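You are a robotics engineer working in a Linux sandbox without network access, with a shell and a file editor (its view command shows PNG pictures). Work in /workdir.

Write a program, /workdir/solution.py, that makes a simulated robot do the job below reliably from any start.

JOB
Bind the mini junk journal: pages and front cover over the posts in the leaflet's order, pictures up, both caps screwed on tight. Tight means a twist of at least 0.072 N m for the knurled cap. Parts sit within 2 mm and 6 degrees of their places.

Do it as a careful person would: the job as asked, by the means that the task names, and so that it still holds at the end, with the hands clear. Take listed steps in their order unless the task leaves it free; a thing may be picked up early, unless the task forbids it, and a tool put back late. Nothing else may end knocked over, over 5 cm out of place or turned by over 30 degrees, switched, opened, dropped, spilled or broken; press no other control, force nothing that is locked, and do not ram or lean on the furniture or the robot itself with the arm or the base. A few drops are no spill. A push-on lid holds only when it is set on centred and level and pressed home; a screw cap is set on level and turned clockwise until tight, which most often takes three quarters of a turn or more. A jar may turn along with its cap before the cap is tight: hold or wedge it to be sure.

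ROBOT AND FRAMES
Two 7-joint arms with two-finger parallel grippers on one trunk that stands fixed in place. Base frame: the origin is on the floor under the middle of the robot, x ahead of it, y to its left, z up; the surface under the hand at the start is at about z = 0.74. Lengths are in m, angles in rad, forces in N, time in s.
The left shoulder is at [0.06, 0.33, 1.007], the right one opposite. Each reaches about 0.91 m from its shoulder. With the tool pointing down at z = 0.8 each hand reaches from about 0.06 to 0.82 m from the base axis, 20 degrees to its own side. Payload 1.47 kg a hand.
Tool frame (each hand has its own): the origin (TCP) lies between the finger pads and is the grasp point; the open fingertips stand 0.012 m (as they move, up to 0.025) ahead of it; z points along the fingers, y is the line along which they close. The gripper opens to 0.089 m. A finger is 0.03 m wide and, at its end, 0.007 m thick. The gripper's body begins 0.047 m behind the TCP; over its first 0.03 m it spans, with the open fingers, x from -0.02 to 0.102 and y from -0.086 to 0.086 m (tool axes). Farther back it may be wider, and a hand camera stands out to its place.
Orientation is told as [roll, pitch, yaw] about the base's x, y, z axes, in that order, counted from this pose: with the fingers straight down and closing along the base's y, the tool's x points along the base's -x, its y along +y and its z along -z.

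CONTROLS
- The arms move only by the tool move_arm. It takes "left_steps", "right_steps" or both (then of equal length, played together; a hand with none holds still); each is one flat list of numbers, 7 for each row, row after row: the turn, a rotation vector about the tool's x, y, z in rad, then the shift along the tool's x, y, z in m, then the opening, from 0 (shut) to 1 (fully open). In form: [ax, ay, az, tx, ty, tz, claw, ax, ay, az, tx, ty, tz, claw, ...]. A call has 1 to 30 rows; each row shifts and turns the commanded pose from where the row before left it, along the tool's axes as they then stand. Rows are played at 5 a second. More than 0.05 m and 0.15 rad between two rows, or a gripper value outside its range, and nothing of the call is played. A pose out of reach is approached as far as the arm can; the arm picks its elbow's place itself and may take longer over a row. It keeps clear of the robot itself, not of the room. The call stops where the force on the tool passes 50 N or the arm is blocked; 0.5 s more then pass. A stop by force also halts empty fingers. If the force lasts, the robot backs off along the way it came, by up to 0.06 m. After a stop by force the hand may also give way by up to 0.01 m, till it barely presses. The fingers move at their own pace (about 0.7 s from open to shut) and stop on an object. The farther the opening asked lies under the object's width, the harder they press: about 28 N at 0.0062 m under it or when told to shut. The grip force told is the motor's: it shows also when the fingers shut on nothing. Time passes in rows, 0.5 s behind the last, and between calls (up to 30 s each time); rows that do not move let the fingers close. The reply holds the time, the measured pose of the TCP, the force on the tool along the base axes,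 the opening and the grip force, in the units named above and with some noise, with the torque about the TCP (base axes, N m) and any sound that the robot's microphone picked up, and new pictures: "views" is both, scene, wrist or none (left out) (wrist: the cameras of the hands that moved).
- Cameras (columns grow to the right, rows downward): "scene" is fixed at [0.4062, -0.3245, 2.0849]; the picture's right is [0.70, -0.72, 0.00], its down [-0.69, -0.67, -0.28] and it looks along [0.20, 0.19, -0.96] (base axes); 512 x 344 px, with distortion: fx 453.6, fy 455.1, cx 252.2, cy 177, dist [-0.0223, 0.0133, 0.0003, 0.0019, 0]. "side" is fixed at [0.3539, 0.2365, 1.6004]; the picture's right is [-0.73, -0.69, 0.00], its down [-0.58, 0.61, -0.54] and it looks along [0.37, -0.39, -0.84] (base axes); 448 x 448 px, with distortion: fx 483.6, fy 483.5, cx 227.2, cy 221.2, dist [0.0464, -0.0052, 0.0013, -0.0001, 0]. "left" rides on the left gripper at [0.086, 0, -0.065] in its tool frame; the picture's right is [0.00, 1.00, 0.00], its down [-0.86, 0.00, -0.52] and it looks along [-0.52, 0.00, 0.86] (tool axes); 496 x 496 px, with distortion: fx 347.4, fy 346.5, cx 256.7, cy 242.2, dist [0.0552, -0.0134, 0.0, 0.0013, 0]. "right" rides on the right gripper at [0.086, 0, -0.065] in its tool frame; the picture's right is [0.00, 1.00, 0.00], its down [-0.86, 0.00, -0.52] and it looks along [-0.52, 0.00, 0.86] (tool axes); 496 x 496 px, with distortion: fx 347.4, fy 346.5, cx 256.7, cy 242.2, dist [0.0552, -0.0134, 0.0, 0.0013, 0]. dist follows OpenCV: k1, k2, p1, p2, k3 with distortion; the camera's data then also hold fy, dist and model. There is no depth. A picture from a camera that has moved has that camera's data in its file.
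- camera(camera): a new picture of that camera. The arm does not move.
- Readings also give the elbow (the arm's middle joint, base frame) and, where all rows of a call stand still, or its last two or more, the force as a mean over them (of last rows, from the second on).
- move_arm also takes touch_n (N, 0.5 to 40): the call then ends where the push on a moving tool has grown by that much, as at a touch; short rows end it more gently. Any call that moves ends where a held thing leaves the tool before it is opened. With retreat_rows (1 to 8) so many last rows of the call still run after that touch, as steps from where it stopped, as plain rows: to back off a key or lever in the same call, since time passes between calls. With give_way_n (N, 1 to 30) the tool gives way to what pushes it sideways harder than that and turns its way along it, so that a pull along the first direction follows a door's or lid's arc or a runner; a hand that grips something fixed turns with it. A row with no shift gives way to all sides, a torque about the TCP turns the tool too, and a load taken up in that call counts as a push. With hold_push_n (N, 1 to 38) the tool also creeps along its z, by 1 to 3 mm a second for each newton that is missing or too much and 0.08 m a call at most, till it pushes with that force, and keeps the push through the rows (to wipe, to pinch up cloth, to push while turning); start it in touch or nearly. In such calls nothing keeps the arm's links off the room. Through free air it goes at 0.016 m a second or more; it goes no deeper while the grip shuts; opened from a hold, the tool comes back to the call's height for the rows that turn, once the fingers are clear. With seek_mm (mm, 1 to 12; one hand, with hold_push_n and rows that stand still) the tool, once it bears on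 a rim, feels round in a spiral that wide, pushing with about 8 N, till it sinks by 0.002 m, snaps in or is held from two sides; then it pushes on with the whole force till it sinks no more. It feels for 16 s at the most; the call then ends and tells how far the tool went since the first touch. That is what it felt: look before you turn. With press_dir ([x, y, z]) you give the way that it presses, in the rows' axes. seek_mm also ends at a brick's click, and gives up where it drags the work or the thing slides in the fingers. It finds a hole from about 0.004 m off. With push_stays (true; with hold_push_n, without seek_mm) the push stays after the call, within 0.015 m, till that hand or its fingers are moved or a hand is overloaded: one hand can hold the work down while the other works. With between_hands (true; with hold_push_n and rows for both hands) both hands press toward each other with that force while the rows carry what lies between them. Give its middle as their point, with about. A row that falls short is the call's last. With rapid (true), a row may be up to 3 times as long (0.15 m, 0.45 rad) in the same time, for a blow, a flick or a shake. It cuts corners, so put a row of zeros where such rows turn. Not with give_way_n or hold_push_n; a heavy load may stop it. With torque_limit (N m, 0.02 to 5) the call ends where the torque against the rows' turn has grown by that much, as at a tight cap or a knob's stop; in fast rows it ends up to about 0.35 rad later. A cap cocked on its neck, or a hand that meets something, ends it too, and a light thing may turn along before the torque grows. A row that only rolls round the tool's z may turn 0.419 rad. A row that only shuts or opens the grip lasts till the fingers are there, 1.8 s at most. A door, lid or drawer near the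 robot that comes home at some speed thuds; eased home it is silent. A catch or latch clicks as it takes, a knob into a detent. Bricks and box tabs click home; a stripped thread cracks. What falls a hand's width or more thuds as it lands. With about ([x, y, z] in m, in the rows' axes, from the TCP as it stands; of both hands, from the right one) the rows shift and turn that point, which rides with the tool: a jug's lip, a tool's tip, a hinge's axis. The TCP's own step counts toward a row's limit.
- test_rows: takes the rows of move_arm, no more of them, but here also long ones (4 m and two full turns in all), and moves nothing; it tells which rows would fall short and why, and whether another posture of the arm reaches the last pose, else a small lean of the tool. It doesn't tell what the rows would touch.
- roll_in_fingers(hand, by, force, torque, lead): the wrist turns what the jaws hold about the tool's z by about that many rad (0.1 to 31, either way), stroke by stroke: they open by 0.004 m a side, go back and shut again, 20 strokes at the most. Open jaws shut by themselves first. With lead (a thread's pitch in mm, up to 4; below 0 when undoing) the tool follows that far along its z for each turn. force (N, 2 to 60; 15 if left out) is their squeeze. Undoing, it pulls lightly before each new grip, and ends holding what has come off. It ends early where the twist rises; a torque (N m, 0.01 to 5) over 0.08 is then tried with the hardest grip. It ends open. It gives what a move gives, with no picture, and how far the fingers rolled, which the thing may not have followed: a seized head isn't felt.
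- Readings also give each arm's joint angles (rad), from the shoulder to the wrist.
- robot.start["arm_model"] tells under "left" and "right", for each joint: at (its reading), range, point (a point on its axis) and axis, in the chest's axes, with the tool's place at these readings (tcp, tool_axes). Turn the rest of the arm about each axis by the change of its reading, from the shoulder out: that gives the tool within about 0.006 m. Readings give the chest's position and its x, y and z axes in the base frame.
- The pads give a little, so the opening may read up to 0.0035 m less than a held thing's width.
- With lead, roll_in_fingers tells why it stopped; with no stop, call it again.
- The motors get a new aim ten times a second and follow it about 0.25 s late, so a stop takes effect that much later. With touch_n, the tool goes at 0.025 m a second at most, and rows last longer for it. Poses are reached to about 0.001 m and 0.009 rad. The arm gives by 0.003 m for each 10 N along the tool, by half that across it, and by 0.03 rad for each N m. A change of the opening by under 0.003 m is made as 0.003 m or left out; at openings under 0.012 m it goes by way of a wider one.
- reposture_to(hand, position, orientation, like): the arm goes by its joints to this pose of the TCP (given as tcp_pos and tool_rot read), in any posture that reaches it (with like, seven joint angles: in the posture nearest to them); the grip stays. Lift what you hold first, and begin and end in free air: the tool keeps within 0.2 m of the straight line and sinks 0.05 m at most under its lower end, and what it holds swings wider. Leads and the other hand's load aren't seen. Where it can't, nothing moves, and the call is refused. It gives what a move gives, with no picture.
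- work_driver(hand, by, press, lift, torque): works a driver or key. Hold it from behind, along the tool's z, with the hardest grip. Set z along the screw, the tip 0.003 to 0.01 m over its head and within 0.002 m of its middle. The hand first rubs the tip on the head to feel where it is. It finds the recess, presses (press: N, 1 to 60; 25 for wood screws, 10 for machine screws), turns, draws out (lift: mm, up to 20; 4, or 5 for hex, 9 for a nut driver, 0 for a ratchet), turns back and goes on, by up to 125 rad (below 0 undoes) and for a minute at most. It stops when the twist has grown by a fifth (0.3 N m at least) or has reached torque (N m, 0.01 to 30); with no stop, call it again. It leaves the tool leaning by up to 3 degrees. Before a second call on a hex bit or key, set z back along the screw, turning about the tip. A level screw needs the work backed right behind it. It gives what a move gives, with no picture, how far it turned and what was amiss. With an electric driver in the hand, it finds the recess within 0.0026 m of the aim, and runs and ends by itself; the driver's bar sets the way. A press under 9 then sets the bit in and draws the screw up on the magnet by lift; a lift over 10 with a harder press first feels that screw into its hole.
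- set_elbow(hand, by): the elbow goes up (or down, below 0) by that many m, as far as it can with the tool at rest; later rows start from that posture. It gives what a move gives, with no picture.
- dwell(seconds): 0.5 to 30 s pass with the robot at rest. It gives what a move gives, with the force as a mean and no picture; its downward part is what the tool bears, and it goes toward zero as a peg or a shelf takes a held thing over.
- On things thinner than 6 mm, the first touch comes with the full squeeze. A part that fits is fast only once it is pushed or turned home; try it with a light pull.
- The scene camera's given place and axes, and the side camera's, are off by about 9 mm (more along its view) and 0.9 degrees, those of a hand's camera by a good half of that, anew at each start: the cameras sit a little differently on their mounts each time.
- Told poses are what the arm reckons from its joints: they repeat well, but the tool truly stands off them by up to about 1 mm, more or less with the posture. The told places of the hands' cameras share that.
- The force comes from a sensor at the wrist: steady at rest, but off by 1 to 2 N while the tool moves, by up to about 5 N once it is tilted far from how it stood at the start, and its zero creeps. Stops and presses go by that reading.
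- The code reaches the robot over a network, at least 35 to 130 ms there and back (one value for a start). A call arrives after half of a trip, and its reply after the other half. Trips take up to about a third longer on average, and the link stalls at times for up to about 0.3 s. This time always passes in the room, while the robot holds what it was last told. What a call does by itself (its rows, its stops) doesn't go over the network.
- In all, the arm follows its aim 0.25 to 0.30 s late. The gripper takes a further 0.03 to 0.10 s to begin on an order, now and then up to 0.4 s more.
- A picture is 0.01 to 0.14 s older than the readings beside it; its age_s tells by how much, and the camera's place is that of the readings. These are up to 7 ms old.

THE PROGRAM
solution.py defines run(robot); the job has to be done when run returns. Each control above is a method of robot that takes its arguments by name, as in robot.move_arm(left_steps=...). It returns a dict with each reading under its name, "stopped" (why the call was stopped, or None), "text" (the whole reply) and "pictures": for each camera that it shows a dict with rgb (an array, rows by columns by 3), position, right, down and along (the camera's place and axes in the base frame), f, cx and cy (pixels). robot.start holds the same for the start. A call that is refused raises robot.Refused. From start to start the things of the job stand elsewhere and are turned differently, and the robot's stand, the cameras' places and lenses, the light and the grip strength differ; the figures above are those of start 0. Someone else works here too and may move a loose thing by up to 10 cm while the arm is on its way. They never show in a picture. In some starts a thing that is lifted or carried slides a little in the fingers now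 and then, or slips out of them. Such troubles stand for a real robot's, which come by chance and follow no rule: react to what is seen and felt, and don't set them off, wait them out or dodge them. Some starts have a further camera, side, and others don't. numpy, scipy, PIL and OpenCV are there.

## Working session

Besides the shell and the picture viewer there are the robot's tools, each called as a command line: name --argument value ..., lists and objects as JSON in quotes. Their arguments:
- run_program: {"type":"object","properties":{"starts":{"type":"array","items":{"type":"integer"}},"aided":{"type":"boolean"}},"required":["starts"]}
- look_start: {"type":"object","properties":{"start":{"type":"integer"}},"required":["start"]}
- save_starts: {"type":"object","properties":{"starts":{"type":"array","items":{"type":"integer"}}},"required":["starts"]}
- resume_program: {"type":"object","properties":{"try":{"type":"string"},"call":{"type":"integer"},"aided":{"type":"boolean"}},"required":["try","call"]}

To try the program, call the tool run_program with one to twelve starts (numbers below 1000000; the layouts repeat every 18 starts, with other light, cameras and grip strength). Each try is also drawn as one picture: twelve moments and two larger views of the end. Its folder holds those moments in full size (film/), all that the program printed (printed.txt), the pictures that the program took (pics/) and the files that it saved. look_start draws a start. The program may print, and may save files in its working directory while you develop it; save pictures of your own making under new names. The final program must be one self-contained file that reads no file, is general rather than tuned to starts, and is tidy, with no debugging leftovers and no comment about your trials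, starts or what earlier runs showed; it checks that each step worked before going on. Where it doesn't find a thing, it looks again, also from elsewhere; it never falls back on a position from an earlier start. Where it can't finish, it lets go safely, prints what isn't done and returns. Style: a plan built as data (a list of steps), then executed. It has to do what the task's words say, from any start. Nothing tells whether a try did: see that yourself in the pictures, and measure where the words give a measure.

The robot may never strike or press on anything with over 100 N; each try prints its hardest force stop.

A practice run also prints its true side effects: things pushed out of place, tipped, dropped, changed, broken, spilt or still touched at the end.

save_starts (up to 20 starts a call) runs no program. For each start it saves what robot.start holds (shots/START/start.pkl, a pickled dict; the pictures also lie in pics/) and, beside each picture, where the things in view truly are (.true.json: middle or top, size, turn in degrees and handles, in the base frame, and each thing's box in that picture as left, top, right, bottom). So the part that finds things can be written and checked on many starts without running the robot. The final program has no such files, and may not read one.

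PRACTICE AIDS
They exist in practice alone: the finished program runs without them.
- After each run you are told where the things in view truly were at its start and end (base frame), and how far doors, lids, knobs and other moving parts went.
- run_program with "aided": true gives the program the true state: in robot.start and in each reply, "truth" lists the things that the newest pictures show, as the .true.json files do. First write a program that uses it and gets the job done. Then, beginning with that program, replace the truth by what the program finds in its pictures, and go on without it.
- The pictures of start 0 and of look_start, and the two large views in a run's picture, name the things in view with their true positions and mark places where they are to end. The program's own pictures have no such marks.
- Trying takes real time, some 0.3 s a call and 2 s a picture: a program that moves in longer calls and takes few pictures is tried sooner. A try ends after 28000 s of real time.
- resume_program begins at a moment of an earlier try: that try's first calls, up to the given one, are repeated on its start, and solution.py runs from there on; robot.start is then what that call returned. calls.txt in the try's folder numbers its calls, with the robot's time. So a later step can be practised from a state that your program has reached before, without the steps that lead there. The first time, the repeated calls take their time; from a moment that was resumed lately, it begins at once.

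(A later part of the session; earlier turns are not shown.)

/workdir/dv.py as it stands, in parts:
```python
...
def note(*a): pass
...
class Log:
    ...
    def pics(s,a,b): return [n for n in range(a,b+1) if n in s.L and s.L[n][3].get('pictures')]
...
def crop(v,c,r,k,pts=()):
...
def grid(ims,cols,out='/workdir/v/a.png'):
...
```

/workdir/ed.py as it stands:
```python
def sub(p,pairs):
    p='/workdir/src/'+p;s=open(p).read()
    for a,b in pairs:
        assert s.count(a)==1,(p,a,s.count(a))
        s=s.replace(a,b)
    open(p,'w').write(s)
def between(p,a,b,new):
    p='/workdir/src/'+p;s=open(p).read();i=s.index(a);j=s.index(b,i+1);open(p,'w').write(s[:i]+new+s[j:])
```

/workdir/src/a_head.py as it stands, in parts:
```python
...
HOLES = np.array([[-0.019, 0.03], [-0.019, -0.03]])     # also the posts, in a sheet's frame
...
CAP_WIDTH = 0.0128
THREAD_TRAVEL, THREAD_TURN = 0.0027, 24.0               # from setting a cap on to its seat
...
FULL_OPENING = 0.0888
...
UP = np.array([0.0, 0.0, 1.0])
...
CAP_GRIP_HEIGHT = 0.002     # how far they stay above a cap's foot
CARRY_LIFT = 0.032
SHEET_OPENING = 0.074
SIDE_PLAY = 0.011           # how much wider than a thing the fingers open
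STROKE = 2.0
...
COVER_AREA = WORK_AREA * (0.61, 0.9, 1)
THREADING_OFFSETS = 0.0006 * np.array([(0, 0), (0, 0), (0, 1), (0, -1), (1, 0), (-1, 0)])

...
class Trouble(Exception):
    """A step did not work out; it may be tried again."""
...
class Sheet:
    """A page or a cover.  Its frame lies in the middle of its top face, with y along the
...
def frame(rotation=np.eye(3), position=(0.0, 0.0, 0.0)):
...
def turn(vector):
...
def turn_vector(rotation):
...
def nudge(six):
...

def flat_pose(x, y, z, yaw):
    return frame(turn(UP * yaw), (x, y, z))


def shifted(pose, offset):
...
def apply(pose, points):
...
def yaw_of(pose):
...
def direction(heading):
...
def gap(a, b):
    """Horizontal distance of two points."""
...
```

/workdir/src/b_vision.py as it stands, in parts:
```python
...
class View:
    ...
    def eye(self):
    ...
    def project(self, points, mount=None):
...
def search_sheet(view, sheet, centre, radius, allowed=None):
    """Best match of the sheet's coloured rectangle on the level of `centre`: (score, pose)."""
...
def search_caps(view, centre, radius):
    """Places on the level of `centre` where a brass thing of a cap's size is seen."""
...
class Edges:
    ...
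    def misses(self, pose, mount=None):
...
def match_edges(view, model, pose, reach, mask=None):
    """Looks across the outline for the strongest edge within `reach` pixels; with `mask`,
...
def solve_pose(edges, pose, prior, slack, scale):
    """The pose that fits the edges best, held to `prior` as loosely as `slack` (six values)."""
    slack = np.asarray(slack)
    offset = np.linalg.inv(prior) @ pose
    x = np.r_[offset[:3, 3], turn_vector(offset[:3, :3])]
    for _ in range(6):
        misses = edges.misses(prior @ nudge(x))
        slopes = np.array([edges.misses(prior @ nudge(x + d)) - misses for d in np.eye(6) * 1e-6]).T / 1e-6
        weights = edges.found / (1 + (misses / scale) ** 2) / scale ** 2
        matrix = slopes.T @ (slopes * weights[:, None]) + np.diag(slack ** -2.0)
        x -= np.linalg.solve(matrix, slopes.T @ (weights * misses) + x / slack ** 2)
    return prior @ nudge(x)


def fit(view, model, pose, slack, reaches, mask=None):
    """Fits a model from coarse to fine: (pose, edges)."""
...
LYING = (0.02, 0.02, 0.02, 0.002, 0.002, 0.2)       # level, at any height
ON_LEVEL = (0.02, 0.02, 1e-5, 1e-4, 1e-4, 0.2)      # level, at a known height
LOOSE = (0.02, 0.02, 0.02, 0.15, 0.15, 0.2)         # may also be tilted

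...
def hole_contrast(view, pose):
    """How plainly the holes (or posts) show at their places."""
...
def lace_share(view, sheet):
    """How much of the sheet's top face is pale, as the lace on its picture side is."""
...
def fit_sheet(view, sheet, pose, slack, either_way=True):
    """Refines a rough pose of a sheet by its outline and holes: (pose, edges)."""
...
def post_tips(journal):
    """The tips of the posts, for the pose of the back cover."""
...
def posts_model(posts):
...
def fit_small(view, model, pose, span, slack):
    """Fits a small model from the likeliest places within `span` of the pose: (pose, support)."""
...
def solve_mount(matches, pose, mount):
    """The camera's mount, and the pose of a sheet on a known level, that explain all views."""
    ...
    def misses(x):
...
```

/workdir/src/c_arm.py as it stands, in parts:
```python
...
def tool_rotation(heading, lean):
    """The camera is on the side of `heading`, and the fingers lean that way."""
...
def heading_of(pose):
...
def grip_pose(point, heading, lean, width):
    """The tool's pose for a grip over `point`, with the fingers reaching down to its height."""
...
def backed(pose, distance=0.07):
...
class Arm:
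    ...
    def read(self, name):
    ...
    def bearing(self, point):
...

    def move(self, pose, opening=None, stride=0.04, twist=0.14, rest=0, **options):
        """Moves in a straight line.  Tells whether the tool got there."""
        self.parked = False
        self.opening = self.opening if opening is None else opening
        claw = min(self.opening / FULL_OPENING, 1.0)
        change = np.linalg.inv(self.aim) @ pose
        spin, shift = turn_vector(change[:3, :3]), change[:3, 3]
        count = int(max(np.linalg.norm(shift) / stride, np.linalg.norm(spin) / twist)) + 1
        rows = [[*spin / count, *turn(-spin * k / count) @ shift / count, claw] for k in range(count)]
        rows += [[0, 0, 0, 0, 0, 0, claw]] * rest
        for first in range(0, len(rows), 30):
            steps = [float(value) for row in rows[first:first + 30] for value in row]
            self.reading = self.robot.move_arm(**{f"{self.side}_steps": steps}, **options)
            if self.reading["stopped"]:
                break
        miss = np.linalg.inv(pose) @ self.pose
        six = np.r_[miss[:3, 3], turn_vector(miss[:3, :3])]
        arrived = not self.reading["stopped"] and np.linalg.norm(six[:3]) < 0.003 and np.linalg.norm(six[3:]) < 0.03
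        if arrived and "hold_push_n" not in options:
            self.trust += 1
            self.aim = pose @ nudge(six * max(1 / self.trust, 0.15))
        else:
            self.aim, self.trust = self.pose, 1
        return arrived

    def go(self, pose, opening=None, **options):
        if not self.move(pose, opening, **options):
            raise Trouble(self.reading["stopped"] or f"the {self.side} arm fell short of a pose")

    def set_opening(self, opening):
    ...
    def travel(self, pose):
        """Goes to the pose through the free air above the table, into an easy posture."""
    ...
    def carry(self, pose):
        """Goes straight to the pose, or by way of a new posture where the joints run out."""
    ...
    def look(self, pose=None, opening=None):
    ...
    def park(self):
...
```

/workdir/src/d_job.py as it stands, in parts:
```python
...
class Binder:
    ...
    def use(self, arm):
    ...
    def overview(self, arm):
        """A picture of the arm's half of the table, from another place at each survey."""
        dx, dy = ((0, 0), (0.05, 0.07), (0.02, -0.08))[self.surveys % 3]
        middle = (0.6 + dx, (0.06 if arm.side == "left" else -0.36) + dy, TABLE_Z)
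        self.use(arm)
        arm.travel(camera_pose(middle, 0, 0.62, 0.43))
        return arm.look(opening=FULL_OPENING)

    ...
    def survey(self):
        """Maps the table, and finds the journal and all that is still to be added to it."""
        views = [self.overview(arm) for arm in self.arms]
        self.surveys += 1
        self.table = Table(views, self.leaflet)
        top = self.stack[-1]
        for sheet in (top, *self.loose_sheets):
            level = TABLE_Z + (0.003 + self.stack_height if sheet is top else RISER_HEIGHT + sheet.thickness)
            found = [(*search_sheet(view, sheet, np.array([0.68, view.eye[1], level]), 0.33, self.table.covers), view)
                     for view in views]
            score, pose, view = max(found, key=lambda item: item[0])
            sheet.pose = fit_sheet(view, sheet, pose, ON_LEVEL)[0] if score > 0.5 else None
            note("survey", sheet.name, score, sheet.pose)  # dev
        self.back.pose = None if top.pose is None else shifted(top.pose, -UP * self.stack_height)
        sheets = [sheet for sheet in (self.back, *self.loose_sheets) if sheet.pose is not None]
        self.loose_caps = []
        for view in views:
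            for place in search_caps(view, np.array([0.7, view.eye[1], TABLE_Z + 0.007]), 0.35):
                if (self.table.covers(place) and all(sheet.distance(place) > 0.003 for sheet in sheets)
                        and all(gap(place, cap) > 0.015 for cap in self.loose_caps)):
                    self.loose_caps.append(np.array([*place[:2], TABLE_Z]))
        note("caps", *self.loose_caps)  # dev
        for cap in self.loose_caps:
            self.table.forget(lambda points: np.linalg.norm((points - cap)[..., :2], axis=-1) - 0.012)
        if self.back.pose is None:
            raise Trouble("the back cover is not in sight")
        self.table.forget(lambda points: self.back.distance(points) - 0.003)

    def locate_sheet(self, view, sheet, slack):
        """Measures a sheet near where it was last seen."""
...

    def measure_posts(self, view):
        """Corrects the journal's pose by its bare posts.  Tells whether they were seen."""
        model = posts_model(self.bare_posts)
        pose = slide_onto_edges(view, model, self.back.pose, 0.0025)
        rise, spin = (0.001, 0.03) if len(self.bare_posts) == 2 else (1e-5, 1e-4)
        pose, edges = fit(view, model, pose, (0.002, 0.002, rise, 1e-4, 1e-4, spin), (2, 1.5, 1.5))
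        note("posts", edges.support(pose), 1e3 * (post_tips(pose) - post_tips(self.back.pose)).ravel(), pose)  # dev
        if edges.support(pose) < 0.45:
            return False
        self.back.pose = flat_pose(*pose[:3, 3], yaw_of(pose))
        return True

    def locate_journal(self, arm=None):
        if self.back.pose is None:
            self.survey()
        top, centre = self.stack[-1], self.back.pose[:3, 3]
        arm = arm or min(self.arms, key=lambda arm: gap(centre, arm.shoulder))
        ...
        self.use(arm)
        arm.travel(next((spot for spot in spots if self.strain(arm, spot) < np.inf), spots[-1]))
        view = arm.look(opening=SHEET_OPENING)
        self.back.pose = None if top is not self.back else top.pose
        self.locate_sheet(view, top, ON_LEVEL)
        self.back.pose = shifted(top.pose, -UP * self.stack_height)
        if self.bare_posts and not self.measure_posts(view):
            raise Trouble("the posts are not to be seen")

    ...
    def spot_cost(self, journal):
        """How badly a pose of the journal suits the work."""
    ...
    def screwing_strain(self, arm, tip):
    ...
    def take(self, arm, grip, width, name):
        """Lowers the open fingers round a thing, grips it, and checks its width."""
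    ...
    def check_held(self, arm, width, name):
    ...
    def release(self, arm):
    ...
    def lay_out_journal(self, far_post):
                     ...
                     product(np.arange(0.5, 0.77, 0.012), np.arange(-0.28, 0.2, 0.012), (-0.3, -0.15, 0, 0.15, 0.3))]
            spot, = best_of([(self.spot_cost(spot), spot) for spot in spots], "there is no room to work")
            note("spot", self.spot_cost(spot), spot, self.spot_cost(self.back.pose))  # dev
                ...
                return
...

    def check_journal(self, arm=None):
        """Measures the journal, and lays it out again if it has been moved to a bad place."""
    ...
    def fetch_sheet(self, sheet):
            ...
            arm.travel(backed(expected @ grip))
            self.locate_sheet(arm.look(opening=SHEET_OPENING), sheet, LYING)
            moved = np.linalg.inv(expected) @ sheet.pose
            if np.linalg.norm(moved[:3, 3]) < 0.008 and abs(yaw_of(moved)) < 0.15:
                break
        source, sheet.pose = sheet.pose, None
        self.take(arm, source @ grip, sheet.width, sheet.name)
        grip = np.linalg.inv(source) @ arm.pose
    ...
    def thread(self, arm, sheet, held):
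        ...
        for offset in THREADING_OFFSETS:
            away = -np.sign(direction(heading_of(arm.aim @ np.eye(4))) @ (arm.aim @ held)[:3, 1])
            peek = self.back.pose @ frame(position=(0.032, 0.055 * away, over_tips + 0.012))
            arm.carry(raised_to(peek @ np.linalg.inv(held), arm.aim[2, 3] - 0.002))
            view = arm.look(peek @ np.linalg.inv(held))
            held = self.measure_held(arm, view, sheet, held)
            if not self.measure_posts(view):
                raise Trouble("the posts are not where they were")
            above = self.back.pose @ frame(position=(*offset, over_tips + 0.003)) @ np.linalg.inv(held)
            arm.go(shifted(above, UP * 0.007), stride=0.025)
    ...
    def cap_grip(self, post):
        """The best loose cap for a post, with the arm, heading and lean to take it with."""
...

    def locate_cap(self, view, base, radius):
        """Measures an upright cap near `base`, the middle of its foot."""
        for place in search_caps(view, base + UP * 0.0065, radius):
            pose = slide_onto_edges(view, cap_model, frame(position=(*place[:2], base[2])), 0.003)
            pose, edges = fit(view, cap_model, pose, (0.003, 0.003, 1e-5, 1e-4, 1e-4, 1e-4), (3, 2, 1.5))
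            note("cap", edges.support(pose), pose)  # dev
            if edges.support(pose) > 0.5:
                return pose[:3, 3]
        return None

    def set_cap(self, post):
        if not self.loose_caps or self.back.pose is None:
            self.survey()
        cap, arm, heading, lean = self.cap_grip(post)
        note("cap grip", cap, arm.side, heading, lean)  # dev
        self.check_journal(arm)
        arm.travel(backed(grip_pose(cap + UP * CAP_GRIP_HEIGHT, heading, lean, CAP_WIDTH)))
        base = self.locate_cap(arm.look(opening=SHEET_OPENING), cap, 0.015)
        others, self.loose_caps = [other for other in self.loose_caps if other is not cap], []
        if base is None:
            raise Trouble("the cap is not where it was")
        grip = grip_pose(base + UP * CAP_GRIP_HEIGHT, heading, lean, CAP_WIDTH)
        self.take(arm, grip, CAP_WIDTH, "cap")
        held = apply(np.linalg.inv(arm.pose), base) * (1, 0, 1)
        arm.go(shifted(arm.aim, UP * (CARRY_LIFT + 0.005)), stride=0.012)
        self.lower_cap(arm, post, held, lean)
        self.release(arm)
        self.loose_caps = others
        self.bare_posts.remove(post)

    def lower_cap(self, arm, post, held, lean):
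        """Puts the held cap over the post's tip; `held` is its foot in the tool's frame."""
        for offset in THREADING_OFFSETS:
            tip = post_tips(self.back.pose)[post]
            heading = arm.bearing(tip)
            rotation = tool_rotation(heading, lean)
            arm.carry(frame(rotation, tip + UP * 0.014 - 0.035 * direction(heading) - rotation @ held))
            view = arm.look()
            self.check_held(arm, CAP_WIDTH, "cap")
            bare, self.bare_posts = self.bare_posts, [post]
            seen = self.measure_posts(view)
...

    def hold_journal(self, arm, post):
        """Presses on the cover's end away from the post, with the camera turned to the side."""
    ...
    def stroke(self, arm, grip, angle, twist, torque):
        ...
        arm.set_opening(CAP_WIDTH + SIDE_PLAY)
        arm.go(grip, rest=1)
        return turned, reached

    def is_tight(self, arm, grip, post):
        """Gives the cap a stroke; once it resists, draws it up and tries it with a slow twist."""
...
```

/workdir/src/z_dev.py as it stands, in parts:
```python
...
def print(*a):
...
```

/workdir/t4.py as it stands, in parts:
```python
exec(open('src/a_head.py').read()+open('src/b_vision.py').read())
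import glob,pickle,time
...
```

```bash
cd /workdir && python3 - <<'E'
from ed import *
between('c_arm.py','    def move(self, pose','    def go(self','''    def is_at(self, pose):
        miss = offset_of(np.linalg.inv(pose) @ self.pose)
        return np.linalg.norm(miss[:3]) < 0.003 and np.linalg.norm(miss[3:]) < 0.03

    def play(self, steps, options):
        """Plays steps (turn and shift) in as few calls as may be, up to a stop."""
        rows = [[*step, min(self.opening / FULL_OPENING, 1.0)] for step in steps]
        for first in range(0, len(rows), 30):
            numbers = [float(value) for row in rows[first:first + 30] for value in row]
            self.reading = self.robot.move_arm(**{f"{self.side}_steps": numbers}, **options)
            if self.reading["stopped"]:
                return

    def move(self, pose, opening=None, stride=0.04, twist=0.14, rest=0, **options):
        """Moves in a straight line.  Tells whether the tool got there."""
        self.parked = False
        self.opening = self.opening if opening is None else opening
        shift, spin = np.split(offset_of(np.linalg.inv(self.aim) @ pose), 2)
        count = int(max(np.linalg.norm(shift) / stride, np.linalg.norm(spin) / twist)) + 1
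        steps = [np.r_[spin, turn(-spin * k / count) @ shift] / count for k in range(count)]
        self.play(steps + [np.zeros(6)] * rest, options)
        pressing = "hold_push_n" in options
        if not (pressing or self.reading["stopped"] or self.is_at(pose)):
            self.play([np.zeros(6)] * 3, options)
        if pressing or self.reading["stopped"] or not self.is_at(pose):
            self.aim, self.trust = self.pose, 1
            return False
        self.aim = pose
        if rest > 1:
            self.trust += 1
            self.aim = pose @ nudge(offset_of(np.linalg.inv(pose) @ self.pose) * max(1 / self.trust, 0.2))
        return True

''')
sub('a_head.py',[('''def flat_pose(''','''def offset_of(pose):
    """The shift and the turn of a pose as six numbers; `nudge` does the reverse."""
    return np.r_[pose[:3, 3], turn_vector(pose[:3, :3])]


def flat_pose('''),
("THREADING_OFFSETS = 0.0006 * np.array([(0, 0), (0, 0), (0, 1), (0, -1), (1, 0), (-1, 0)])","THREADING_OFFSETS = 0.0007 * np.array([(0, 0), (0, 0), (0, 1), (0, -1), (1, 0), (-1, 0)])")])
sub('b_vision.py',[('''    offset = np.linalg.inv(prior) @ pose
    x = np.r_[offset[:3, 3], turn_vector(offset[:3, :3])]
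''','''    x = offset_of(np.linalg.inv(prior) @ pose)
'''),
('''LOOSE = (0.02''','''SLIDING = (0.002, 0.002, 1e-5, 1e-4, 1e-4, 1e-4)    # only shifted a little on its level
LOOSE = (0.02''')])
sub('d_job.py',[
("((0, 0), (0.05, 0.07), (0.02, -0.08))","((0.02, 0), (0.1, 0.07), (0.05, -0.08))"),
("ON_LEVEL)[0] if score > 0.5 else None","ON_LEVEL)[0] if score > 0.6 else None"),
("if self.bare_posts and not self.measure_posts(view):\n            raise Trouble(\"the posts are not to be seen\")","if self.bare_posts:\n            self.measure_posts(view, self.bare_posts, SLIDING)"),
("""            if not self.measure_posts(view):
                raise Trouble("the posts are not where they were")
""","""            self.measure_posts(view, (0, 1), (0.002, 0.002, 0.001, 1e-4, 1e-4, 0.03))
"""),
("""            away = -np.sign(direction(heading_of(arm.aim @ np.eye(4))) @ (arm.aim @ held)[:3, 1])
            peek = self.back.pose @ frame(position=(0.032, 0.055 * away, over_tips + 0.012))
""","""            peek = self.back.pose @ frame(position=(0.032, -0.055 * np.sign(held[0, 1]), over_tips + 0.012))
"""),
("""            self.locate_sheet(arm.look(opening=SHEET_OPENING), sheet, LYING)
""","""            view = arm.look(opening=SHEET_OPENING)
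            self.locate_sheet(view, sheet, LYING)
"""),
("""        source, sheet.pose = sheet.pose, None
""","""        if lace_share(view, sheet) < 0.04:
            raise Trouble(f"the {sheet.name} lies with its picture down")
        source, sheet.pose = sheet.pose, None
"""),
("(self.spot_cost(spot), spot) for spot in spots]","(self.spot_cost(spot) + gap(spot[:3, 3], self.back.pose[:3, 3]), spot) for spot in spots]"),
])
between('d_job.py','    def measure_posts(','    def locate_journal','''    def measure_posts(self, view, posts, slack):
        """Corrects the journal's pose by these bare posts."""
        pose, support = fit_small(view, posts_model(posts), self.back.pose, 0.0025, slack)
        note("posts", support, 1e3 * (post_tips(pose) - post_tips(self.back.pose)).ravel(), pose)  # dev
        if support < 0.45:
            raise Trouble("the posts are not where they were")
        self.back.pose = flat_pose(*pose[:3, 3], yaw_of(pose))

''')
between('d_job.py','    def locate_cap(','    def hold_journal','''    def locate_cap(self, view, base, radius):
        """Measures an upright cap near `base`, the middle of its foot."""
        for place in search_caps(view, base + UP * 0.0065, radius):
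            pose, support = fit_small(view, cap_model, frame(position=(*place[:2], base[2])), 0.003, SLIDING)
            note("cap", support, pose)  # dev
            if support > 0.4:
                return pose[:3, 3]
        raise Trouble("the cap is not where it should be")

    def cap_on_post(self, view, post):
        """Measures the foot of the cap that sits on a post."""
        gap_left = THREAD_TRAVEL * max(1 - self.turned[post] / THREAD_TURN, 0)
        return self.locate_cap(view, apply(self.back.pose, (*HOLES[post], self.stack_height + gap_left)), 0.008)

    def set_cap(self, post):
        self.survey()
        cap, arm, heading, lean = self.cap_grip(post)
        note("cap grip", cap, arm.side, heading, lean)  # dev
        self.check_journal(arm)
        arm.travel(backed(grip_pose(cap + UP * CAP_GRIP_HEIGHT, heading, lean, CAP_WIDTH)))
        base = self.locate_cap(arm.look(opening=SHEET_OPENING), cap, 0.015)
        self.take(arm, grip_pose(base + UP * CAP_GRIP_HEIGHT, heading, lean, CAP_WIDTH), CAP_WIDTH, "cap")
        held = apply(np.linalg.inv(arm.pose), base) * (1, 0, 1)
        arm.go(shifted(arm.aim, UP * (CARRY_LIFT + 0.005)), stride=0.012)
        self.lower_cap(arm, post, held, lean)
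        self.release(arm)
        self.cap_on_post(arm.look(backed(arm.aim, 0.045), SHEET_OPENING), post)
        self.loose_caps = [other for other in self.loose_caps if other is not cap]
        self.bare_posts.remove(post)

    def measure_held_cap(self, arm, view, held):
        """The held cap's foot in the tool's frame, between what is expected and what is seen."""
        self.check_held(arm, CAP_WIDTH, "cap")
        pose, edges = fit(view, cap_model, frame(position=apply(arm.pose, held)), SLIDING, (4, 2, 1.5))
        change = apply(np.linalg.inv(arm.pose), pose[:3, 3]) - held
        note("held cap", edges.support(pose), 1e3 * change)  # dev
        if edges.support(pose) < 0.3 or np.linalg.norm(change) > 0.0018:
            raise Trouble("the cap has shifted in the fingers")
        return held + 0.6 * change

    def lower_cap(self, arm, post, held, lean):
        """Puts the held cap over the post's tip; `held` is its foot in the tool's frame."""
        for offset in THREADING_OFFSETS:
            tip = post_tips(self.back.pose)[post]
            heading = arm.bearing(tip)
            rotation = tool_rotation(heading, lean)
            arm.carry(frame(rotation, tip + UP * 0.014 - 0.035 * direction(heading) - rotation @ held))
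            view = arm.look()
            foot = self.measure_held_cap(arm, view, held)
            self.measure_posts(view, (post,), SLIDING)
            on_tip = frame(rotation, post_tips(self.back.pose)[post] + (*offset, 0) - rotation @ foot)
            arm.go(shifted(on_tip, UP * 0.01), stride=0.025)
            arm.move(shifted(on_tip, -UP * 0.0075), stride=0.003, touch_n=3.5)
            note("cap down", arm.reading["stopped"] is not None, 1e3 * (arm.pose[:3, 3] - on_tip[:3, 3]), arm.read("force"))  # dev
            if arm.pose[2, 3] < on_tip[2, 3] - 0.0025:
                return
            arm.go(shifted(on_tip, UP * 0.014), stride=0.01)
        raise Trouble("the cap does not go over the post")

    def screw_cap(self, post):
        """One hand holds the journal down while the other screws the cap on, and tries it."""
        self.check_journal()
        base = apply(self.back.pose, (*HOLES[post], self.stack_height))
        arm, holder = sorted(self.arms, key=lambda arm: self.screwing_strain(arm, base))
        heading = arm.bearing(base)
        self.use(arm)
        arm.travel(backed(grip_pose(base, heading, 0, CAP_WIDTH), 0.08))
        arm.set_opening(CAP_WIDTH + SIDE_PLAY)
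        self.hold_journal(holder, post)
        base[:2] = self.cap_on_post(arm.look(), post)[:2]
        grip = grip_pose(base + UP * 0.004, heading + STROKE / 2, 0, CAP_WIDTH)
        arm.go(backed(grip, 0.02))
        arm.go(grip, stride=0.01, touch_n=5)
        while not self.is_tight(arm, grip, post):
            if self.turned[post] > 2 * THREAD_TURN:
                raise Trouble("the cap does not get tight")
        note("tight after", self.turned[post])  # dev
        self.tight_posts = sorted({*self.tight_posts, post})
        arm.go(backed(grip, 0.08))
        holder.move(shifted(backed(holder.aim, 0.02), UP * 0.02), stride=0.015, rest=2)
        holder.go(backed(holder.aim, 0.08))
        holder.park()

''')
sub('d_job.py',[("        arm.go(grip, rest=1)\n        return turned","        arm.go(grip, twist=0.14, rest=1)\n        return turned")])
sub('d_job.py',[("arm.go(grip, twist=0.14, rest=1)","arm.go(grip, rest=1)")])
E
python3 - <<'E'
import sys;sys.path.insert(0,'/workdir')
from dv import *
for h in (np.pi/2,-np.pi/2):
    grip=grip_pose(np.zeros(3),h,.4,.055);held=np.linalg.inv(grip);aim=flat_pose(0,0,0,.3)@grip
    print(-np.sign(direction(heading_of(aim))@(aim@held)[:3,1]),-np.sign(held[0,1]))
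E
./build.sh
```

```text
-1.0 -1.0
1.0 1.0
1426 solution.py
```

run_program --starts '[9,10,18]'

```text
start 9: the program ran to its end; ended at 901 s after 485 calls; force stops 0; side effects: none; picture: runs/018_start9/film.png
truly, at the start (base frame, m): back cover middle [0.714, -0.121, 0.752], turned -117.0 degrees; blue journal page middle [0.651, -0.366, 0.759], turned -122.0 degrees; yellow journal page middle [0.615, 0.009, 0.759], turned -90.0 degrees; green journal page middle [0.6, -0.446, 0.759], turned -122.0 degrees; pink journal page middle [0.615, 0.199, 0.759], turned -90.0 degrees; purple journal page middle [0.702, -0.285, 0.759], turned -122.0 degrees; front cover middle [0.619, 0.104, 0.759], turned -90.0 degrees; knurled cap middle [0.804, -0.079, 0.747], turned -173.0 degrees; knurled cap middle [0.793, -0.225, 0.747], turned -58.0 degrees; drying board middle [0.654, -0.368, 0.749], turned -122.0 degrees; drying board middle [0.619, 0.104, 0.749], turned -90.0 degrees
truly, at the end (base frame, m): back cover middle [0.669, -0.088, 0.752], turned 89.0 degrees; blue journal page middle [0.673, -0.088, 0.744], turned 90.0 degrees; yellow journal page middle [0.673, -0.088, 0.746], turned 90.0 degrees; green journal page middle [0.673, -0.088, 0.748], turned 90.0 degrees; pink journal page middle [0.672, -0.088, 0.75], turned 90.0 degrees; purple journal page middle [0.673, -0.088, 0.752], turned 90.0 degrees; front cover middle [0.668, -0.088, 0.754], turned 90.0 degrees; knurled cap middle [0.639, -0.107, 0.762], turned 15.0 degrees; knurled cap middle [0.742, -0.26, 0.746], turned -108.0 degrees; drying board middle [0.652, -0.377, 0.749], turned -123.0 degrees; leaflet middle [1.01, -0.059, 0.873], turned -91.0 degrees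; drying board middle [0.619, 0.104, 0.749], turned -90.0 degrees
set the first cap on its post: stopped in row 4 (right hand): the held thing left the tool; the commanded pose is now the measured one
set the first cap on its post: the cap is not between the fingers
set the second cap on its post: the fingers met something on their way to the cap
set the second cap on its post: the fingers met something on their way to the cap
set the second cap on its post: the fingers met something on their way to the cap
set the second cap on its post: the journal is not between the fingers
set the second cap on its post: the fingers met something on their way to the cap
Not done: set the second cap on its post; screw the second cap tight; draw the hands clear.

start 10: the program ran to its end; ended at 184 s after 101 calls; force stops 0; side effects: none; picture: runs/018_start10/film.png
truly, at the start (base frame, m): back cover middle [0.751, -0.153, 0.752], turned -88.0 degrees; blue journal page middle [0.655, -0.427, 0.759], turned -107.0 degrees; yellow journal page middle [0.591, 0.034, 0.759], turned -118.0 degrees; green journal page middle [0.627, -0.518, 0.759], turned -107.0 degrees; pink journal page middle [0.681, 0.201, 0.759], turned -118.0 degrees; purple journal page middle [0.683, -0.336, 0.759], turned -107.0 degrees; front cover middle [0.639, 0.116, 0.759], turned -118.0 degrees; knurled cap middle [0.742, -0.083, 0.747], turned 159.0 degrees; knurled cap middle [0.782, -0.297, 0.747], turned -50.0 degrees; drying board middle [0.639, 0.116, 0.749], turned -118.0 degrees
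truly, at the end (base frame, m): back cover middle [0.751, -0.153, 0.752], turned -88.0 degrees; blue journal page middle [0.655, -0.427, 0.759], turned -107.0 degrees; yellow journal page middle [0.591, 0.034, 0.759], turned -118.0 degrees; green journal page middle [0.627, -0.518, 0.759], turned -107.0 degrees; pink journal page middle [0.681, 0.201, 0.759], turned -118.0 degrees; purple journal page middle [0.683, -0.336, 0.759], turned -107.0 degrees; front cover middle [0.639, 0.116, 0.759], turned -118.0 degrees; knurled cap middle [0.742, -0.083, 0.747], turned 159.0 degrees; knurled cap middle [0.782, -0.297, 0.747], turned -50.0 degrees; drying board middle [0.659, -0.428, 0.749], turned -107.0 degrees
calibrate the right camera: the views of the page do not agree
calibrate the right camera: the views of the page do not agree
calibrate the right camera: the views of the page do not agree
calibrate the right camera: the views of the page do not agree
calibrate the right camera: the views of the page do not agree
Not done: the journal is not bound; could not calibrate the right camera.

start 18: the program ran to its end; ended at 878 s after 465 calls; force stops 0; side effects: none; picture: runs/018_start18/film.png
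truly, at the start (base frame, m): back cover middle [0.683, -0.174, 0.752], turned -20.0 degrees; blue journal page middle [0.733, -0.403, 0.759], turned -97.0 degrees; yellow journal page middle [0.747, -0.015, 0.759], turned -62.0 degrees; green journal page middle [0.722, -0.498, 0.759], turned -97.0 degrees; pink journal page middle [0.658, 0.152, 0.759], turned -62.0 degrees; purple journal page middle [0.745, -0.309, 0.759], turned -97.0 degrees; front cover middle [0.706, 0.07, 0.759], turned -62.0 degrees; knurled cap middle [0.861, 0.005, 0.747], turned -170.0 degrees; knurled cap middle [0.754, -0.213, 0.747], turned -10.0 degrees; drying board middle [0.706, 0.07, 0.749], turned -62.0 degrees
truly, at the end (base frame, m): back cover middle [0.669, -0.125, 0.752], turned 89.0 degrees; blue journal page middle [0.673, -0.125, 0.744], turned 89.0 degrees; yellow journal page middle [0.672, -0.125, 0.746], turned 89.0 degrees; green journal page middle [0.672, -0.125, 0.748], turned 89.0 degrees; pink journal page middle [0.672, -0.125, 0.75], turned 89.0 degrees; purple journal page middle [0.672, -0.125, 0.752], turned 89.0 degrees; front cover middle [0.668, -0.125, 0.754], turned 89.0 degrees; knurled cap middle [0.698, -0.145, 0.765], turned 175.0 degrees; knurled cap middle [0.638, -0.144, 0.762], turned -161.0 degrees; drying board middle [0.706, 0.07, 0.749], turned -62.0 degrees; drying board middle [0.737, -0.404, 0.749], turned -97.0 degrees; leaflet middle [1.055, -0.073, 0.873], turned -82.0 degrees
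screw the second cap tight: the journal is not between the fingers
screw the second cap tight: the journal is not between the fingers
screw the second cap tight: the journal is not between the fingers
screw the second cap tight: the journal is not between the fingers
screw the second cap tight: the journal is not between the fingers
Not done: screw the second cap tight; draw the hands clear.
```

```bash
cd /workdir && grep cal runs/018_start10/notes.txt | cut -c1-200 | head -8; echo; awk '/set the first cap/{f=1} f' runs/018_start9/notes.txt | grep -v -E "stroke|STOP|survey" | cut -c1-150 | head -75
```

```text
0 0s == calibrate the right camera
19 39s cal right green page [-1.1 1.4 10.5] [0.108 -0.508 0.380] [0.991 0.821 0.955 0.920 0.964 0.955 0.920 0.321]
19 39s !! calibrate the right camera: the views of the page do not agree
21 42s == calibrate the right camera
39 75s cal right green page [-0.777 2.3 10.6] [0.371 -0.573 0.483] [0.982 0.786 0.955 0.946 0.955 0.973 0.929 0.321]
39 75s !! calibrate the right camera: the views of the page do not agree
41 77s == calibrate the right camera
59 111s cal right green page [-0.432 1.6 10.5] [0.178 -0.679 0.370] [0.982 0.688 0.964 0.955 0.946 0.973 0.946 0.330]

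195 332s == set the first cap on its post
202 346s caps [0.791 -0.226 0.740] [0.802 -0.0796 0.740]
202 346s cap grip [0.791 -0.226 0.740] right 0.142 0.300
206 355s locate front cover 0.985 0.848 <0.6572 -0.0987 0.7560 -91.3>
206 355s posts 0.544 [0.0660 0.106 -0.0010 0.0660 0.105 -0.0011] <0.6573 -0.0986 0.7430 -91.3>
210 361s cap 0.770 <0.7920 -0.2253 0.7400 0.0>
213 366s take cap 0.0133 15.5 [-0.347 0.235 0.658] [-0.100 0.300 2.8]
215 369s !! set the first cap on its post: stopped in row 4 (right hand): the held thing left the tool; the commanded pose is now the measured one
217 372s == set the first cap on its post
222 381s caps [0.739 -0.261 0.740] [0.804 -0.0773 0.740]
222 381s cap grip [0.804 -0.0773 0.740] right 0.327 0.450
226 390s locate front cover 0.993 0.768 <0.6572 -0.0989 0.7560 -91.2>
226 390s posts 0.683 [0.207 0.229 -0.0015 0.207 0.230 -0.0016] <0.6574 -0.0986 0.7430 -91.2>
230 395s cap 0.689 <0.8034 -0.0784 0.7400 -0.0>
233 401s take cap 0.0086 0.0000 [-0.0485 0.282 0.223] [-0.300 0.200 0.900]
233 401s !! set the first cap on its post: the cap is not between the fingers
235 403s == set the first cap on its post
240 414s caps [0.740 -0.261 0.740] [0.758 0.0048 0.740]
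240 414s cap grip [0.758 0.0048 0.740] left -0.436 0.450
243 421s locate front cover 1.0 0.812 <0.6573 -0.0982 0.7560 -91.3>
243 421s posts 0.649 [0.216 0.159 -0.0010 0.216 0.159 -0.0012] <0.6575 -0.0980 0.7430 -91.3>
247 427s cap 0.703 <0.7578 0.0047 0.7400 -0.0>
250 432s take cap 0.0133 15.4 [-0.292 0.441 -0.0770] [-0.900 0.0000 0.100]
253 436s held cap 0.757 [-0.484 0.0537 -0.233]
253 436s posts 1.0 [-0.510 -0.0368 0.0002 -0.510 -0.0368 0.0001] <0.6570 -0.0980 0.7430 -91.3>
255 439s cap down False [0.362 0.0036 -5.4] [-0.900 0.700 2.3]
258 444s cap 0.743 <0.6885 -0.0795 0.7587 0.0>
258 444s == screw the first cap tight
262 451s locate front cover 0.950 0.732 <0.6576 -0.0989 0.7560 -91.4>
262 451s posts 0.590 [3.1 -1.7 0.0000 3.1 -1.7 0.0000] <0.6607 -0.1005 0.7430 -91.4>
269 466s hold left [0.885 0.934 -0.0540 1.4 -1.1 0.826 0.389] [1.1 -1.5 -1.6] [-1.3 1.6 7.3]
270 467s cap 0.551 <0.6889 -0.0814 0.7587 0.0>
336 633s tight after 24.5
341 641s == turn the journal round
344 646s locate front cover 0.965 0.759 <0.6565 -0.1000 0.7560 -91.1>
344 646s posts 0.667 [3.2 -0.673 0.0000 3.2 -0.673 0.0000] <0.6597 -0.1006 0.7430 -91.1>
344 646s spot 0.529 <0.6560 -0.1000 0.7430 90.0> inf
344 646s shift right 1.9 -1.2 0.0000
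349 657s take journal 0.0130 16.6 [-0.344 0.0014 0.591] [0.600 -0.200 0.400]
361 678s locate front cover 0.958 0.750 <0.6561 -0.1008 0.7560 89.4>
361 678s posts 0.872 [0.495 -0.240 -0.0000 0.495 -0.240 -0.0000] <0.6566 -0.1010 0.7430 89.4>
361 678s spot 0.529 <0.6560 -0.1000 0.7430 90.0> 0.528
361 678s == set the second cap on its post
367 691s caps [0.740 -0.261 0.740]
367 691s cap grip [0.740 -0.261 0.740] right 0.101 0.0000
371 700s locate front cover 0.954 0.741 <0.6560 -0.1007 0.7560 -90.5>
371 700s posts 0.615 [1.2 -0.919 0.0000 1.2 -0.919 0.0000] <0.6572 -0.1017 0.7430 -90.5>
375 705s locate front cover 0.941 0.759 <0.6561 -0.1009 0.7560 89.4>
375 705s posts 1.0 [0.360 -0.335 0.0001 0.360 -0.335 0.0001] <0.6565 -0.1012 0.7430 89.4>
375 705s spot 0.526 <0.6680 -0.0880 0.7430 90.0> 1.1
375 705s shift right 0.383 0.393 0.0000
380 715s take journal 0.0130 16.2 [0.128 0.144 0.294] [-0.400 0.300 -0.100]
392 729s locate front cover 0.944 0.750 <0.6676 -0.0879 0.7560 90.1>
392 729s posts 1.0 [0.417 -0.394 0.0001 0.417 -0.394 0.0001] <0.6680 -0.0883 0.7430 90.1>
392 729s spot 0.526 <0.6680 -0.0880 0.7430 90.0> 0.526
396 735s locate front cover 0.944 0.750 <0.6675 -0.0879 0.7560 -89.8>
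396 735s posts 0.590 [1.4 -0.822 0.0000 1.4 -0.822 0.0000] <0.6689 -0.0887 0.7430 -89.8>
400 741s cap 0.603 <0.7399 -0.2588 0.7400 0.0>
402 745s !! set the second cap on its post: the fingers met something on their way to the cap
404 747s == set the second cap on its post
409 758s caps [0.740 -0.260 0.740]
409 758s cap grip [0.740 -0.260 0.740] right 0.102 0.0000
413 768s locate front cover 0.952 0.759 <0.6675 -0.0879 0.7560 90.1>
413 768s posts 1.0 [0.416 -0.368 0.0001 0.416 -0.368 0.0001] <0.6679 -0.0882 0.7430 90.1>
417 775s cap 0.590 <0.7400 -0.2588 0.7400 0.0>
419 779s !! set the second cap on its post: the fingers met something on their way to the cap
421 782s == set the second cap on its post
426 792s caps [0.740 -0.261 0.740]
426 792s cap grip [0.740 -0.261 0.740] right 0.102 0.0000
430 803s locate front cover 0.958 0.777 <0.6677 -0.0879 0.7560 90.1>
430 803s posts 0.897 [0.384 -0.268 0.0000 0.384 -0.268 0.0000] <0.6680 -0.0881 0.7430 90.1>
434 809s cap 0.615 <0.7403 -0.2587 0.7400 0.0>
436 814s !! set the second cap on its post: the fingers met something on their way to the cap
438 817s == set the second cap on its post
443 826s caps [0.740 -0.261 0.740]
```

```bash
cd /workdir && awk '/turn the journal/{f=1} f' runs/018_start18/notes.txt | grep -v -E "STOP|survey" | cut -c1-150 | head -42
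```

```text
325 613s == turn the journal round
328 618s locate front cover 0.948 0.777 <0.6682 -0.1211 0.7560 -87.9>
328 618s posts 0.737 [3.2 0.0080 -0.0001 3.2 0.0081 -0.0001] <0.6714 -0.1211 0.7430 -87.9>
328 618s spot 0.603 <0.6680 -0.1240 0.7430 90.0> inf
328 618s shift right -1.1 2.0 0.0000
333 628s take journal 0.0128 15.3 [-0.0048 0.226 0.188] [-0.200 -0.200 0.300]
345 650s locate front cover 0.960 0.795 <0.6683 -0.1249 0.7560 89.6>
345 650s posts 1.0 [0.435 -0.310 0.0001 0.435 -0.310 0.0001] <0.6688 -0.1252 0.7430 89.6>
345 650s spot 0.603 <0.6680 -0.1240 0.7430 90.0> 0.602
345 650s == set the second cap on its post
351 661s caps [0.860 0.0063 0.740]
351 661s cap grip [0.860 0.0063 0.740] left -0.384 0.880
354 670s locate front cover 0.957 0.804 <0.6672 -0.1245 0.7560 89.6>
354 670s posts 1.0 [0.314 -0.201 0.0000 0.314 -0.201 0.0000] <0.6676 -0.1247 0.7430 89.6>
358 676s cap 0.986 <0.8595 0.0065 0.7400 0.0>
361 681s take cap 0.0128 15.6 [0.344 0.304 0.293] [-0.800 0.300 -0.600]
364 686s held cap 0.652 [0.160 -0.0788 0.194]
364 686s posts 1.0 [-0.827 0.993 0.0001 -0.827 0.993 0.0001] <0.6667 -0.1237 0.7430 89.6>
366 690s cap down False [0.550 -0.843 -5.3] [-0.700 0.300 1.6]
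369 694s cap 0.811 <0.6976 -0.1436 0.7587 -0.0>
369 694s == screw the second cap tight
374 703s locate front cover 0.928 0.723 <0.6691 -0.1252 0.7560 -90.7>
378 708s locate front cover 0.934 0.723 <0.6689 -0.1251 0.7560 -90.7>
378 708s spot 0.529 <0.6560 -0.1000 0.7430 90.0> inf
378 708s shift right -1.2 2.0 0.0000
383 718s take journal 0.0076 0.100 [0.131 0.112 0.389] [-0.200 -0.200 -0.200]
383 718s !! screw the second cap tight: the journal is not between the fingers
385 720s == screw the second cap tight
390 732s caps
394 743s locate front cover 0.933 0.705 <0.6689 -0.1251 0.7560 -90.7>
398 748s locate front cover 0.932 0.714 <0.6690 -0.1255 0.7560 -90.7>
398 748s spot 0.529 <0.6560 -0.1000 0.7430 90.0> inf
398 748s shift right -1.2 2.0 0.0000
403 758s take journal 0.0080 0.100 [-0.0918 0.344 0.286] [-0.400 -0.100 0.100]
403 758s !! screw the second cap tight: the journal is not between the fingers
405 761s == screw the second cap tight
410 770s caps
414 780s locate front cover 0.925 0.705 <0.6690 -0.1253 0.7560 -90.7>
418 784s locate front cover 0.934 0.714 <0.6689 -0.1253 0.7560 -90.7>
418 784s spot 0.640 <0.6680 -0.1240 0.7430 81.4> inf
418 784s shift right -1.2 1.8 0.0000
423 794s take journal 0.0080 0.0000 [0.181 -0.121 0.293] [-0.600 0.0000 -0.200]
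```

```bash
cd /workdir && python3 - <<'E'
from dv import *
ims=[]
L=Log('018_start9')
for n in (400,417): ims.append(crop(L.view(n),(0.740,-0.259,.746),35,5))
for n in L.pics(360,367)[1:2]: ims.append(crop(L.view(n),(0.740,-0.259,.746),25,7))
for n in (262,):
    v=L.view(n);p=flat_pose(.6576,-.0989,.743,np.radians(-91.4));q=flat_pose(.6607,-.1005,.743,np.radians(-91.4))
    ims.append(crop(v,post_tips(p)[1],25,7,[(v.project(apply(x,match_edges(v,posts_model([1]),x,1).points)),c) for x,c in ((p,(0,255,0)),(q,(0,0,255)))]))
    ims.append(cv2.resize(v.rgb.astype(np.uint8)[...,::-1],(350,350)))
L=Log('018_start10')
P=L.pics(1,19)
for n in P[-3:]: ims.append(cv2.resize(L.view(n).rgb.astype(np.uint8)[...,::-1],(350,350)))
grid(ims,4)
for n in P: print(n,L.L[n][3]['right_joint angles'],L.L[n][3]['pictures']['right'].get('age_s'))
L=Log('018_start9')
for n in range(212,218): r=L.L[n][3];print(n,r['time'],r['right_tcp_pos'],r['right_grip_width'],r['right_grasp_force'],r['right_force'],[ (k,v) for k,v in r.items() if 'sound' in k])
E
```

```text
3 [-0.056, -0.349, -0.014, 2.361, 0.08, 0.517, -0.131] 0.022
5 [-0.312, 0.218, -0.023, 2.079, 0.009, 0.443, -0.007] 0.018
7 [-0.319, 0.379, -0.014, 2.192, 0.026, 0.169, -0.023] 0.043
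9 [-0.162, 0.241, -0.096, 2.33, -0.054, 0.175, 0.133] 0.043
11 [-0.422, 0.243, 0.021, 2.327, 0.126, 0.175, -0.19] 0.029
13 [-0.714, 0.471, 0.318, 1.932, 0.168, 0.576, -1.038] 0.043
15 [0.119, 0.487, -0.4, 1.929, -0.093, 0.576, 0.984] 0.033
17 [-0.264, 0.469, -0.077, 1.869, 0.056, 0.654, -0.042] 0.037
19 [-0.428, 0.429, 0.115, 2.494, 0.075, -0.581, -0.087] 0.03
212 364.6 [0.7901, -0.2253, 0.7702] 0.0238 0.0 [-0.8, 0.2, 0.8] []
213 366.1 [0.7906, -0.2252, 0.7707] 0.0133 15.5 [-0.1, 0.3, 2.8] []
214 367.5 [0.7906, -0.2252, 0.8063] 0.0133 15.9 [-0.3, -0.2, 0.4] []
215 369.0 [0.7346, -0.1705, 0.8074] 0.0083 0.0 [-0.5, 0.3, 0.6] []
216 370.5 [0.7345, -0.1702, 0.8074] 0.0191 0.1 [-0.5, -0.2, 0.8] []
217 371.7 [0.7282, -0.1724, 0.8496] 0.0191 0.0 [-0.4, 0.2, 1.0] []
```

View /workdir/v/a.png

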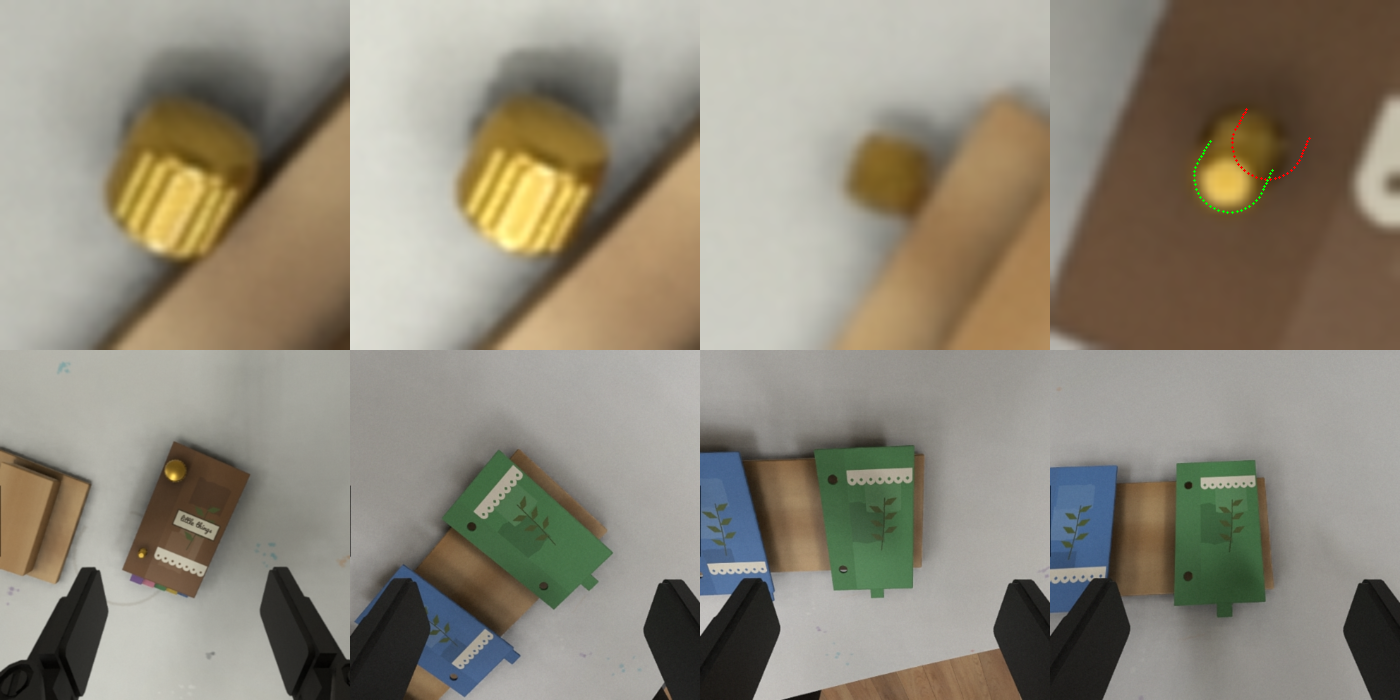

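```bash
cd /workdir && python3 - <<'E'
from dv import *
L=Log('018_start10');P=L.pics(4,19);page=Sheet('green page','green',.0544,.094,.002);ims=[];M=[]
c=np.array([.627,-.518,.76])
for n in P:
    v=L.view(n);s,p=search_sheet(v,page,c,.03);p,e=fit_sheet(v,page,p,LYING);M.append(e)
    print(n,round(s,2),1e3*p[:3,3],round(np.degrees(yaw_of(p)),1),round(e.support(p),2),round(hole_contrast(v,p),2),round(hole_contrast(v,p@flat_pose(0,0,0,np.pi)),2))
    if n in(7,19): ims.append(crop(v,p[:3,3],130,2,[(e.pixels[e.found],(0,0,255))]))
pose,mount=solve_mount(M,flat_pose(*p[:2,3],.76,yaw_of(p)),np.eye(4))
for e in M: print(np.percentile(e.misses(pose,mount)[e.found],[10,50,90]))
grid(ims,2)
E
grep -h "s cal " runs/01[58]_*/notes.txt | cut -c1-150
```

```text
5 0.85 [ 631.82 -521.16  769.76] -106.7 0.96 2.86 -0.29
7 0.77 [ 632.81 -520.02  770.28] -106.7 0.92 2.21 -0.37
9 0.79 [ 632.68 -520.29  770.28] -106.6 0.94 2.45 -0.37
11 0.81 [ 632.74 -519.72  769.34] -106.7 0.92 2.13 -0.39
13 0.79 [ 635.21 -518.02  770.21] -106.6 0.93 2.95 -0.33
15 0.79 [ 629.93 -521.66  769.73] -106.7 0.95 1.89 -0.35
17 0.8 [ 634.65 -521.37  769.2 ] -106.6 0.85 1.74 -0.31
19 0.8 [ 629.04 -517.59  770.2 ] -106.8 0.95 2.85 -0.48
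[-0.42  0.08  0.49]
[-0.89  0.28  0.66]
[-0.28  0.15  0.52]
[-0.86 -0.04  1.11]
[-1.1   0.08  0.81]
[-0.57  0.21  0.89]
[-0.95  0.    1.03]
[-3.42  0.24  3.3 ]
19 39s cal right blue page [-2.3 3.6 -0.154] [-0.657 0.129 0.0227] [1.0 0.946 0.964 0.964 0.964 0.964 0.973 0.857]
39 75s cal left pink page [-3.0 2.1 -8.4] [0.0498 0.236 -0.216] [1.0 0.982 0.982 0.982 0.973 0.812 0.795 0.866]
19 39s cal right green page [-2.4 -3.0 -4.8] [0.172 0.556 -0.0002] [1.0 0.964 0.973 0.964 0.964 0.982 0.955 0.955]
39 78s cal left pink page [-1.1 1.3 3.2] [0.0114 0.0855 0.188] [0.982 0.938 0.982 0.929 0.973 0.955 0.920 0.670]
19 39s cal right green page [4.3 -1.2 -6.5] [0.0329 0.0733 0.0464] [0.982 0.964 0.964 0.955 0.964 0.964 0.911 0.964]
39 76s cal left pink page [4.2 0.839 0.462] [-0.655 -0.157 -0.242] [0.982 0.964 0.991 0.964 0.973 0.955 0.955 0.679]
19 41s cal right blue page [0.0117 -7.0 3.6] [-0.382 0.397 -0.139] [0.991 0.929 0.964 0.955 0.964 0.938 0.911 0.946]
39 85s cal left pink page [5.1 1.3 1.7] [-0.816 0.885 -0.285] [0.991 0.964 0.982 0.946 0.982 0.955 0.938 0.902]
19 39s cal right green page [-1.1 1.4 10.5] [0.108 -0.508 0.380] [0.991 0.821 0.955 0.920 0.964 0.955 0.920 0.321]
39 75s cal right green page [-0.777 2.3 10.6] [0.371 -0.573 0.483] [0.982 0.786 0.955 0.946 0.955 0.973 0.929 0.321]
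59 111s cal right green page [-0.432 1.6 10.5] [0.178 -0.679 0.370] [0.982 0.688 0.964 0.955 0.946 0.973 0.946 0.330]
79 147s cal right green page [-1.4 1.5 10.6] [0.134 -0.362 0.579] [0.991 0.562 0.964 0.661 0.973 0.929 0.929 0.321]
99 182s cal right green page [-1.1 1.3 10.6] [0.117 -0.492 0.412] [0.991 0.795 0.964 0.768 0.955 0.964 0.955 0.330]
19 40s cal right blue page [-3.5 -2.3 4.1] [-0.622 -0.0725 0.252] [0.982 0.946 0.964 0.955 0.964 0.929 0.911 0.973]
39 79s cal left pink page [-3.2 -1.6 -3.2] [-0.0251 -0.228 0.666] [0.991 0.955 0.982 0.920 0.982 0.848 0.920 0.598]
19 39s cal right green page [-2.8 -0.968 -2.7] [-0.231 0.674 -0.195] [0.991 0.955 0.973 0.964 0.875 0.982 0.973 0.964]
39 77s cal left pink page [-4.7 3.3 -2.0] [-0.0616 -0.226 -0.227] [0.982 0.964 0.973 0.955 0.973 0.938 0.929 0.696]
```

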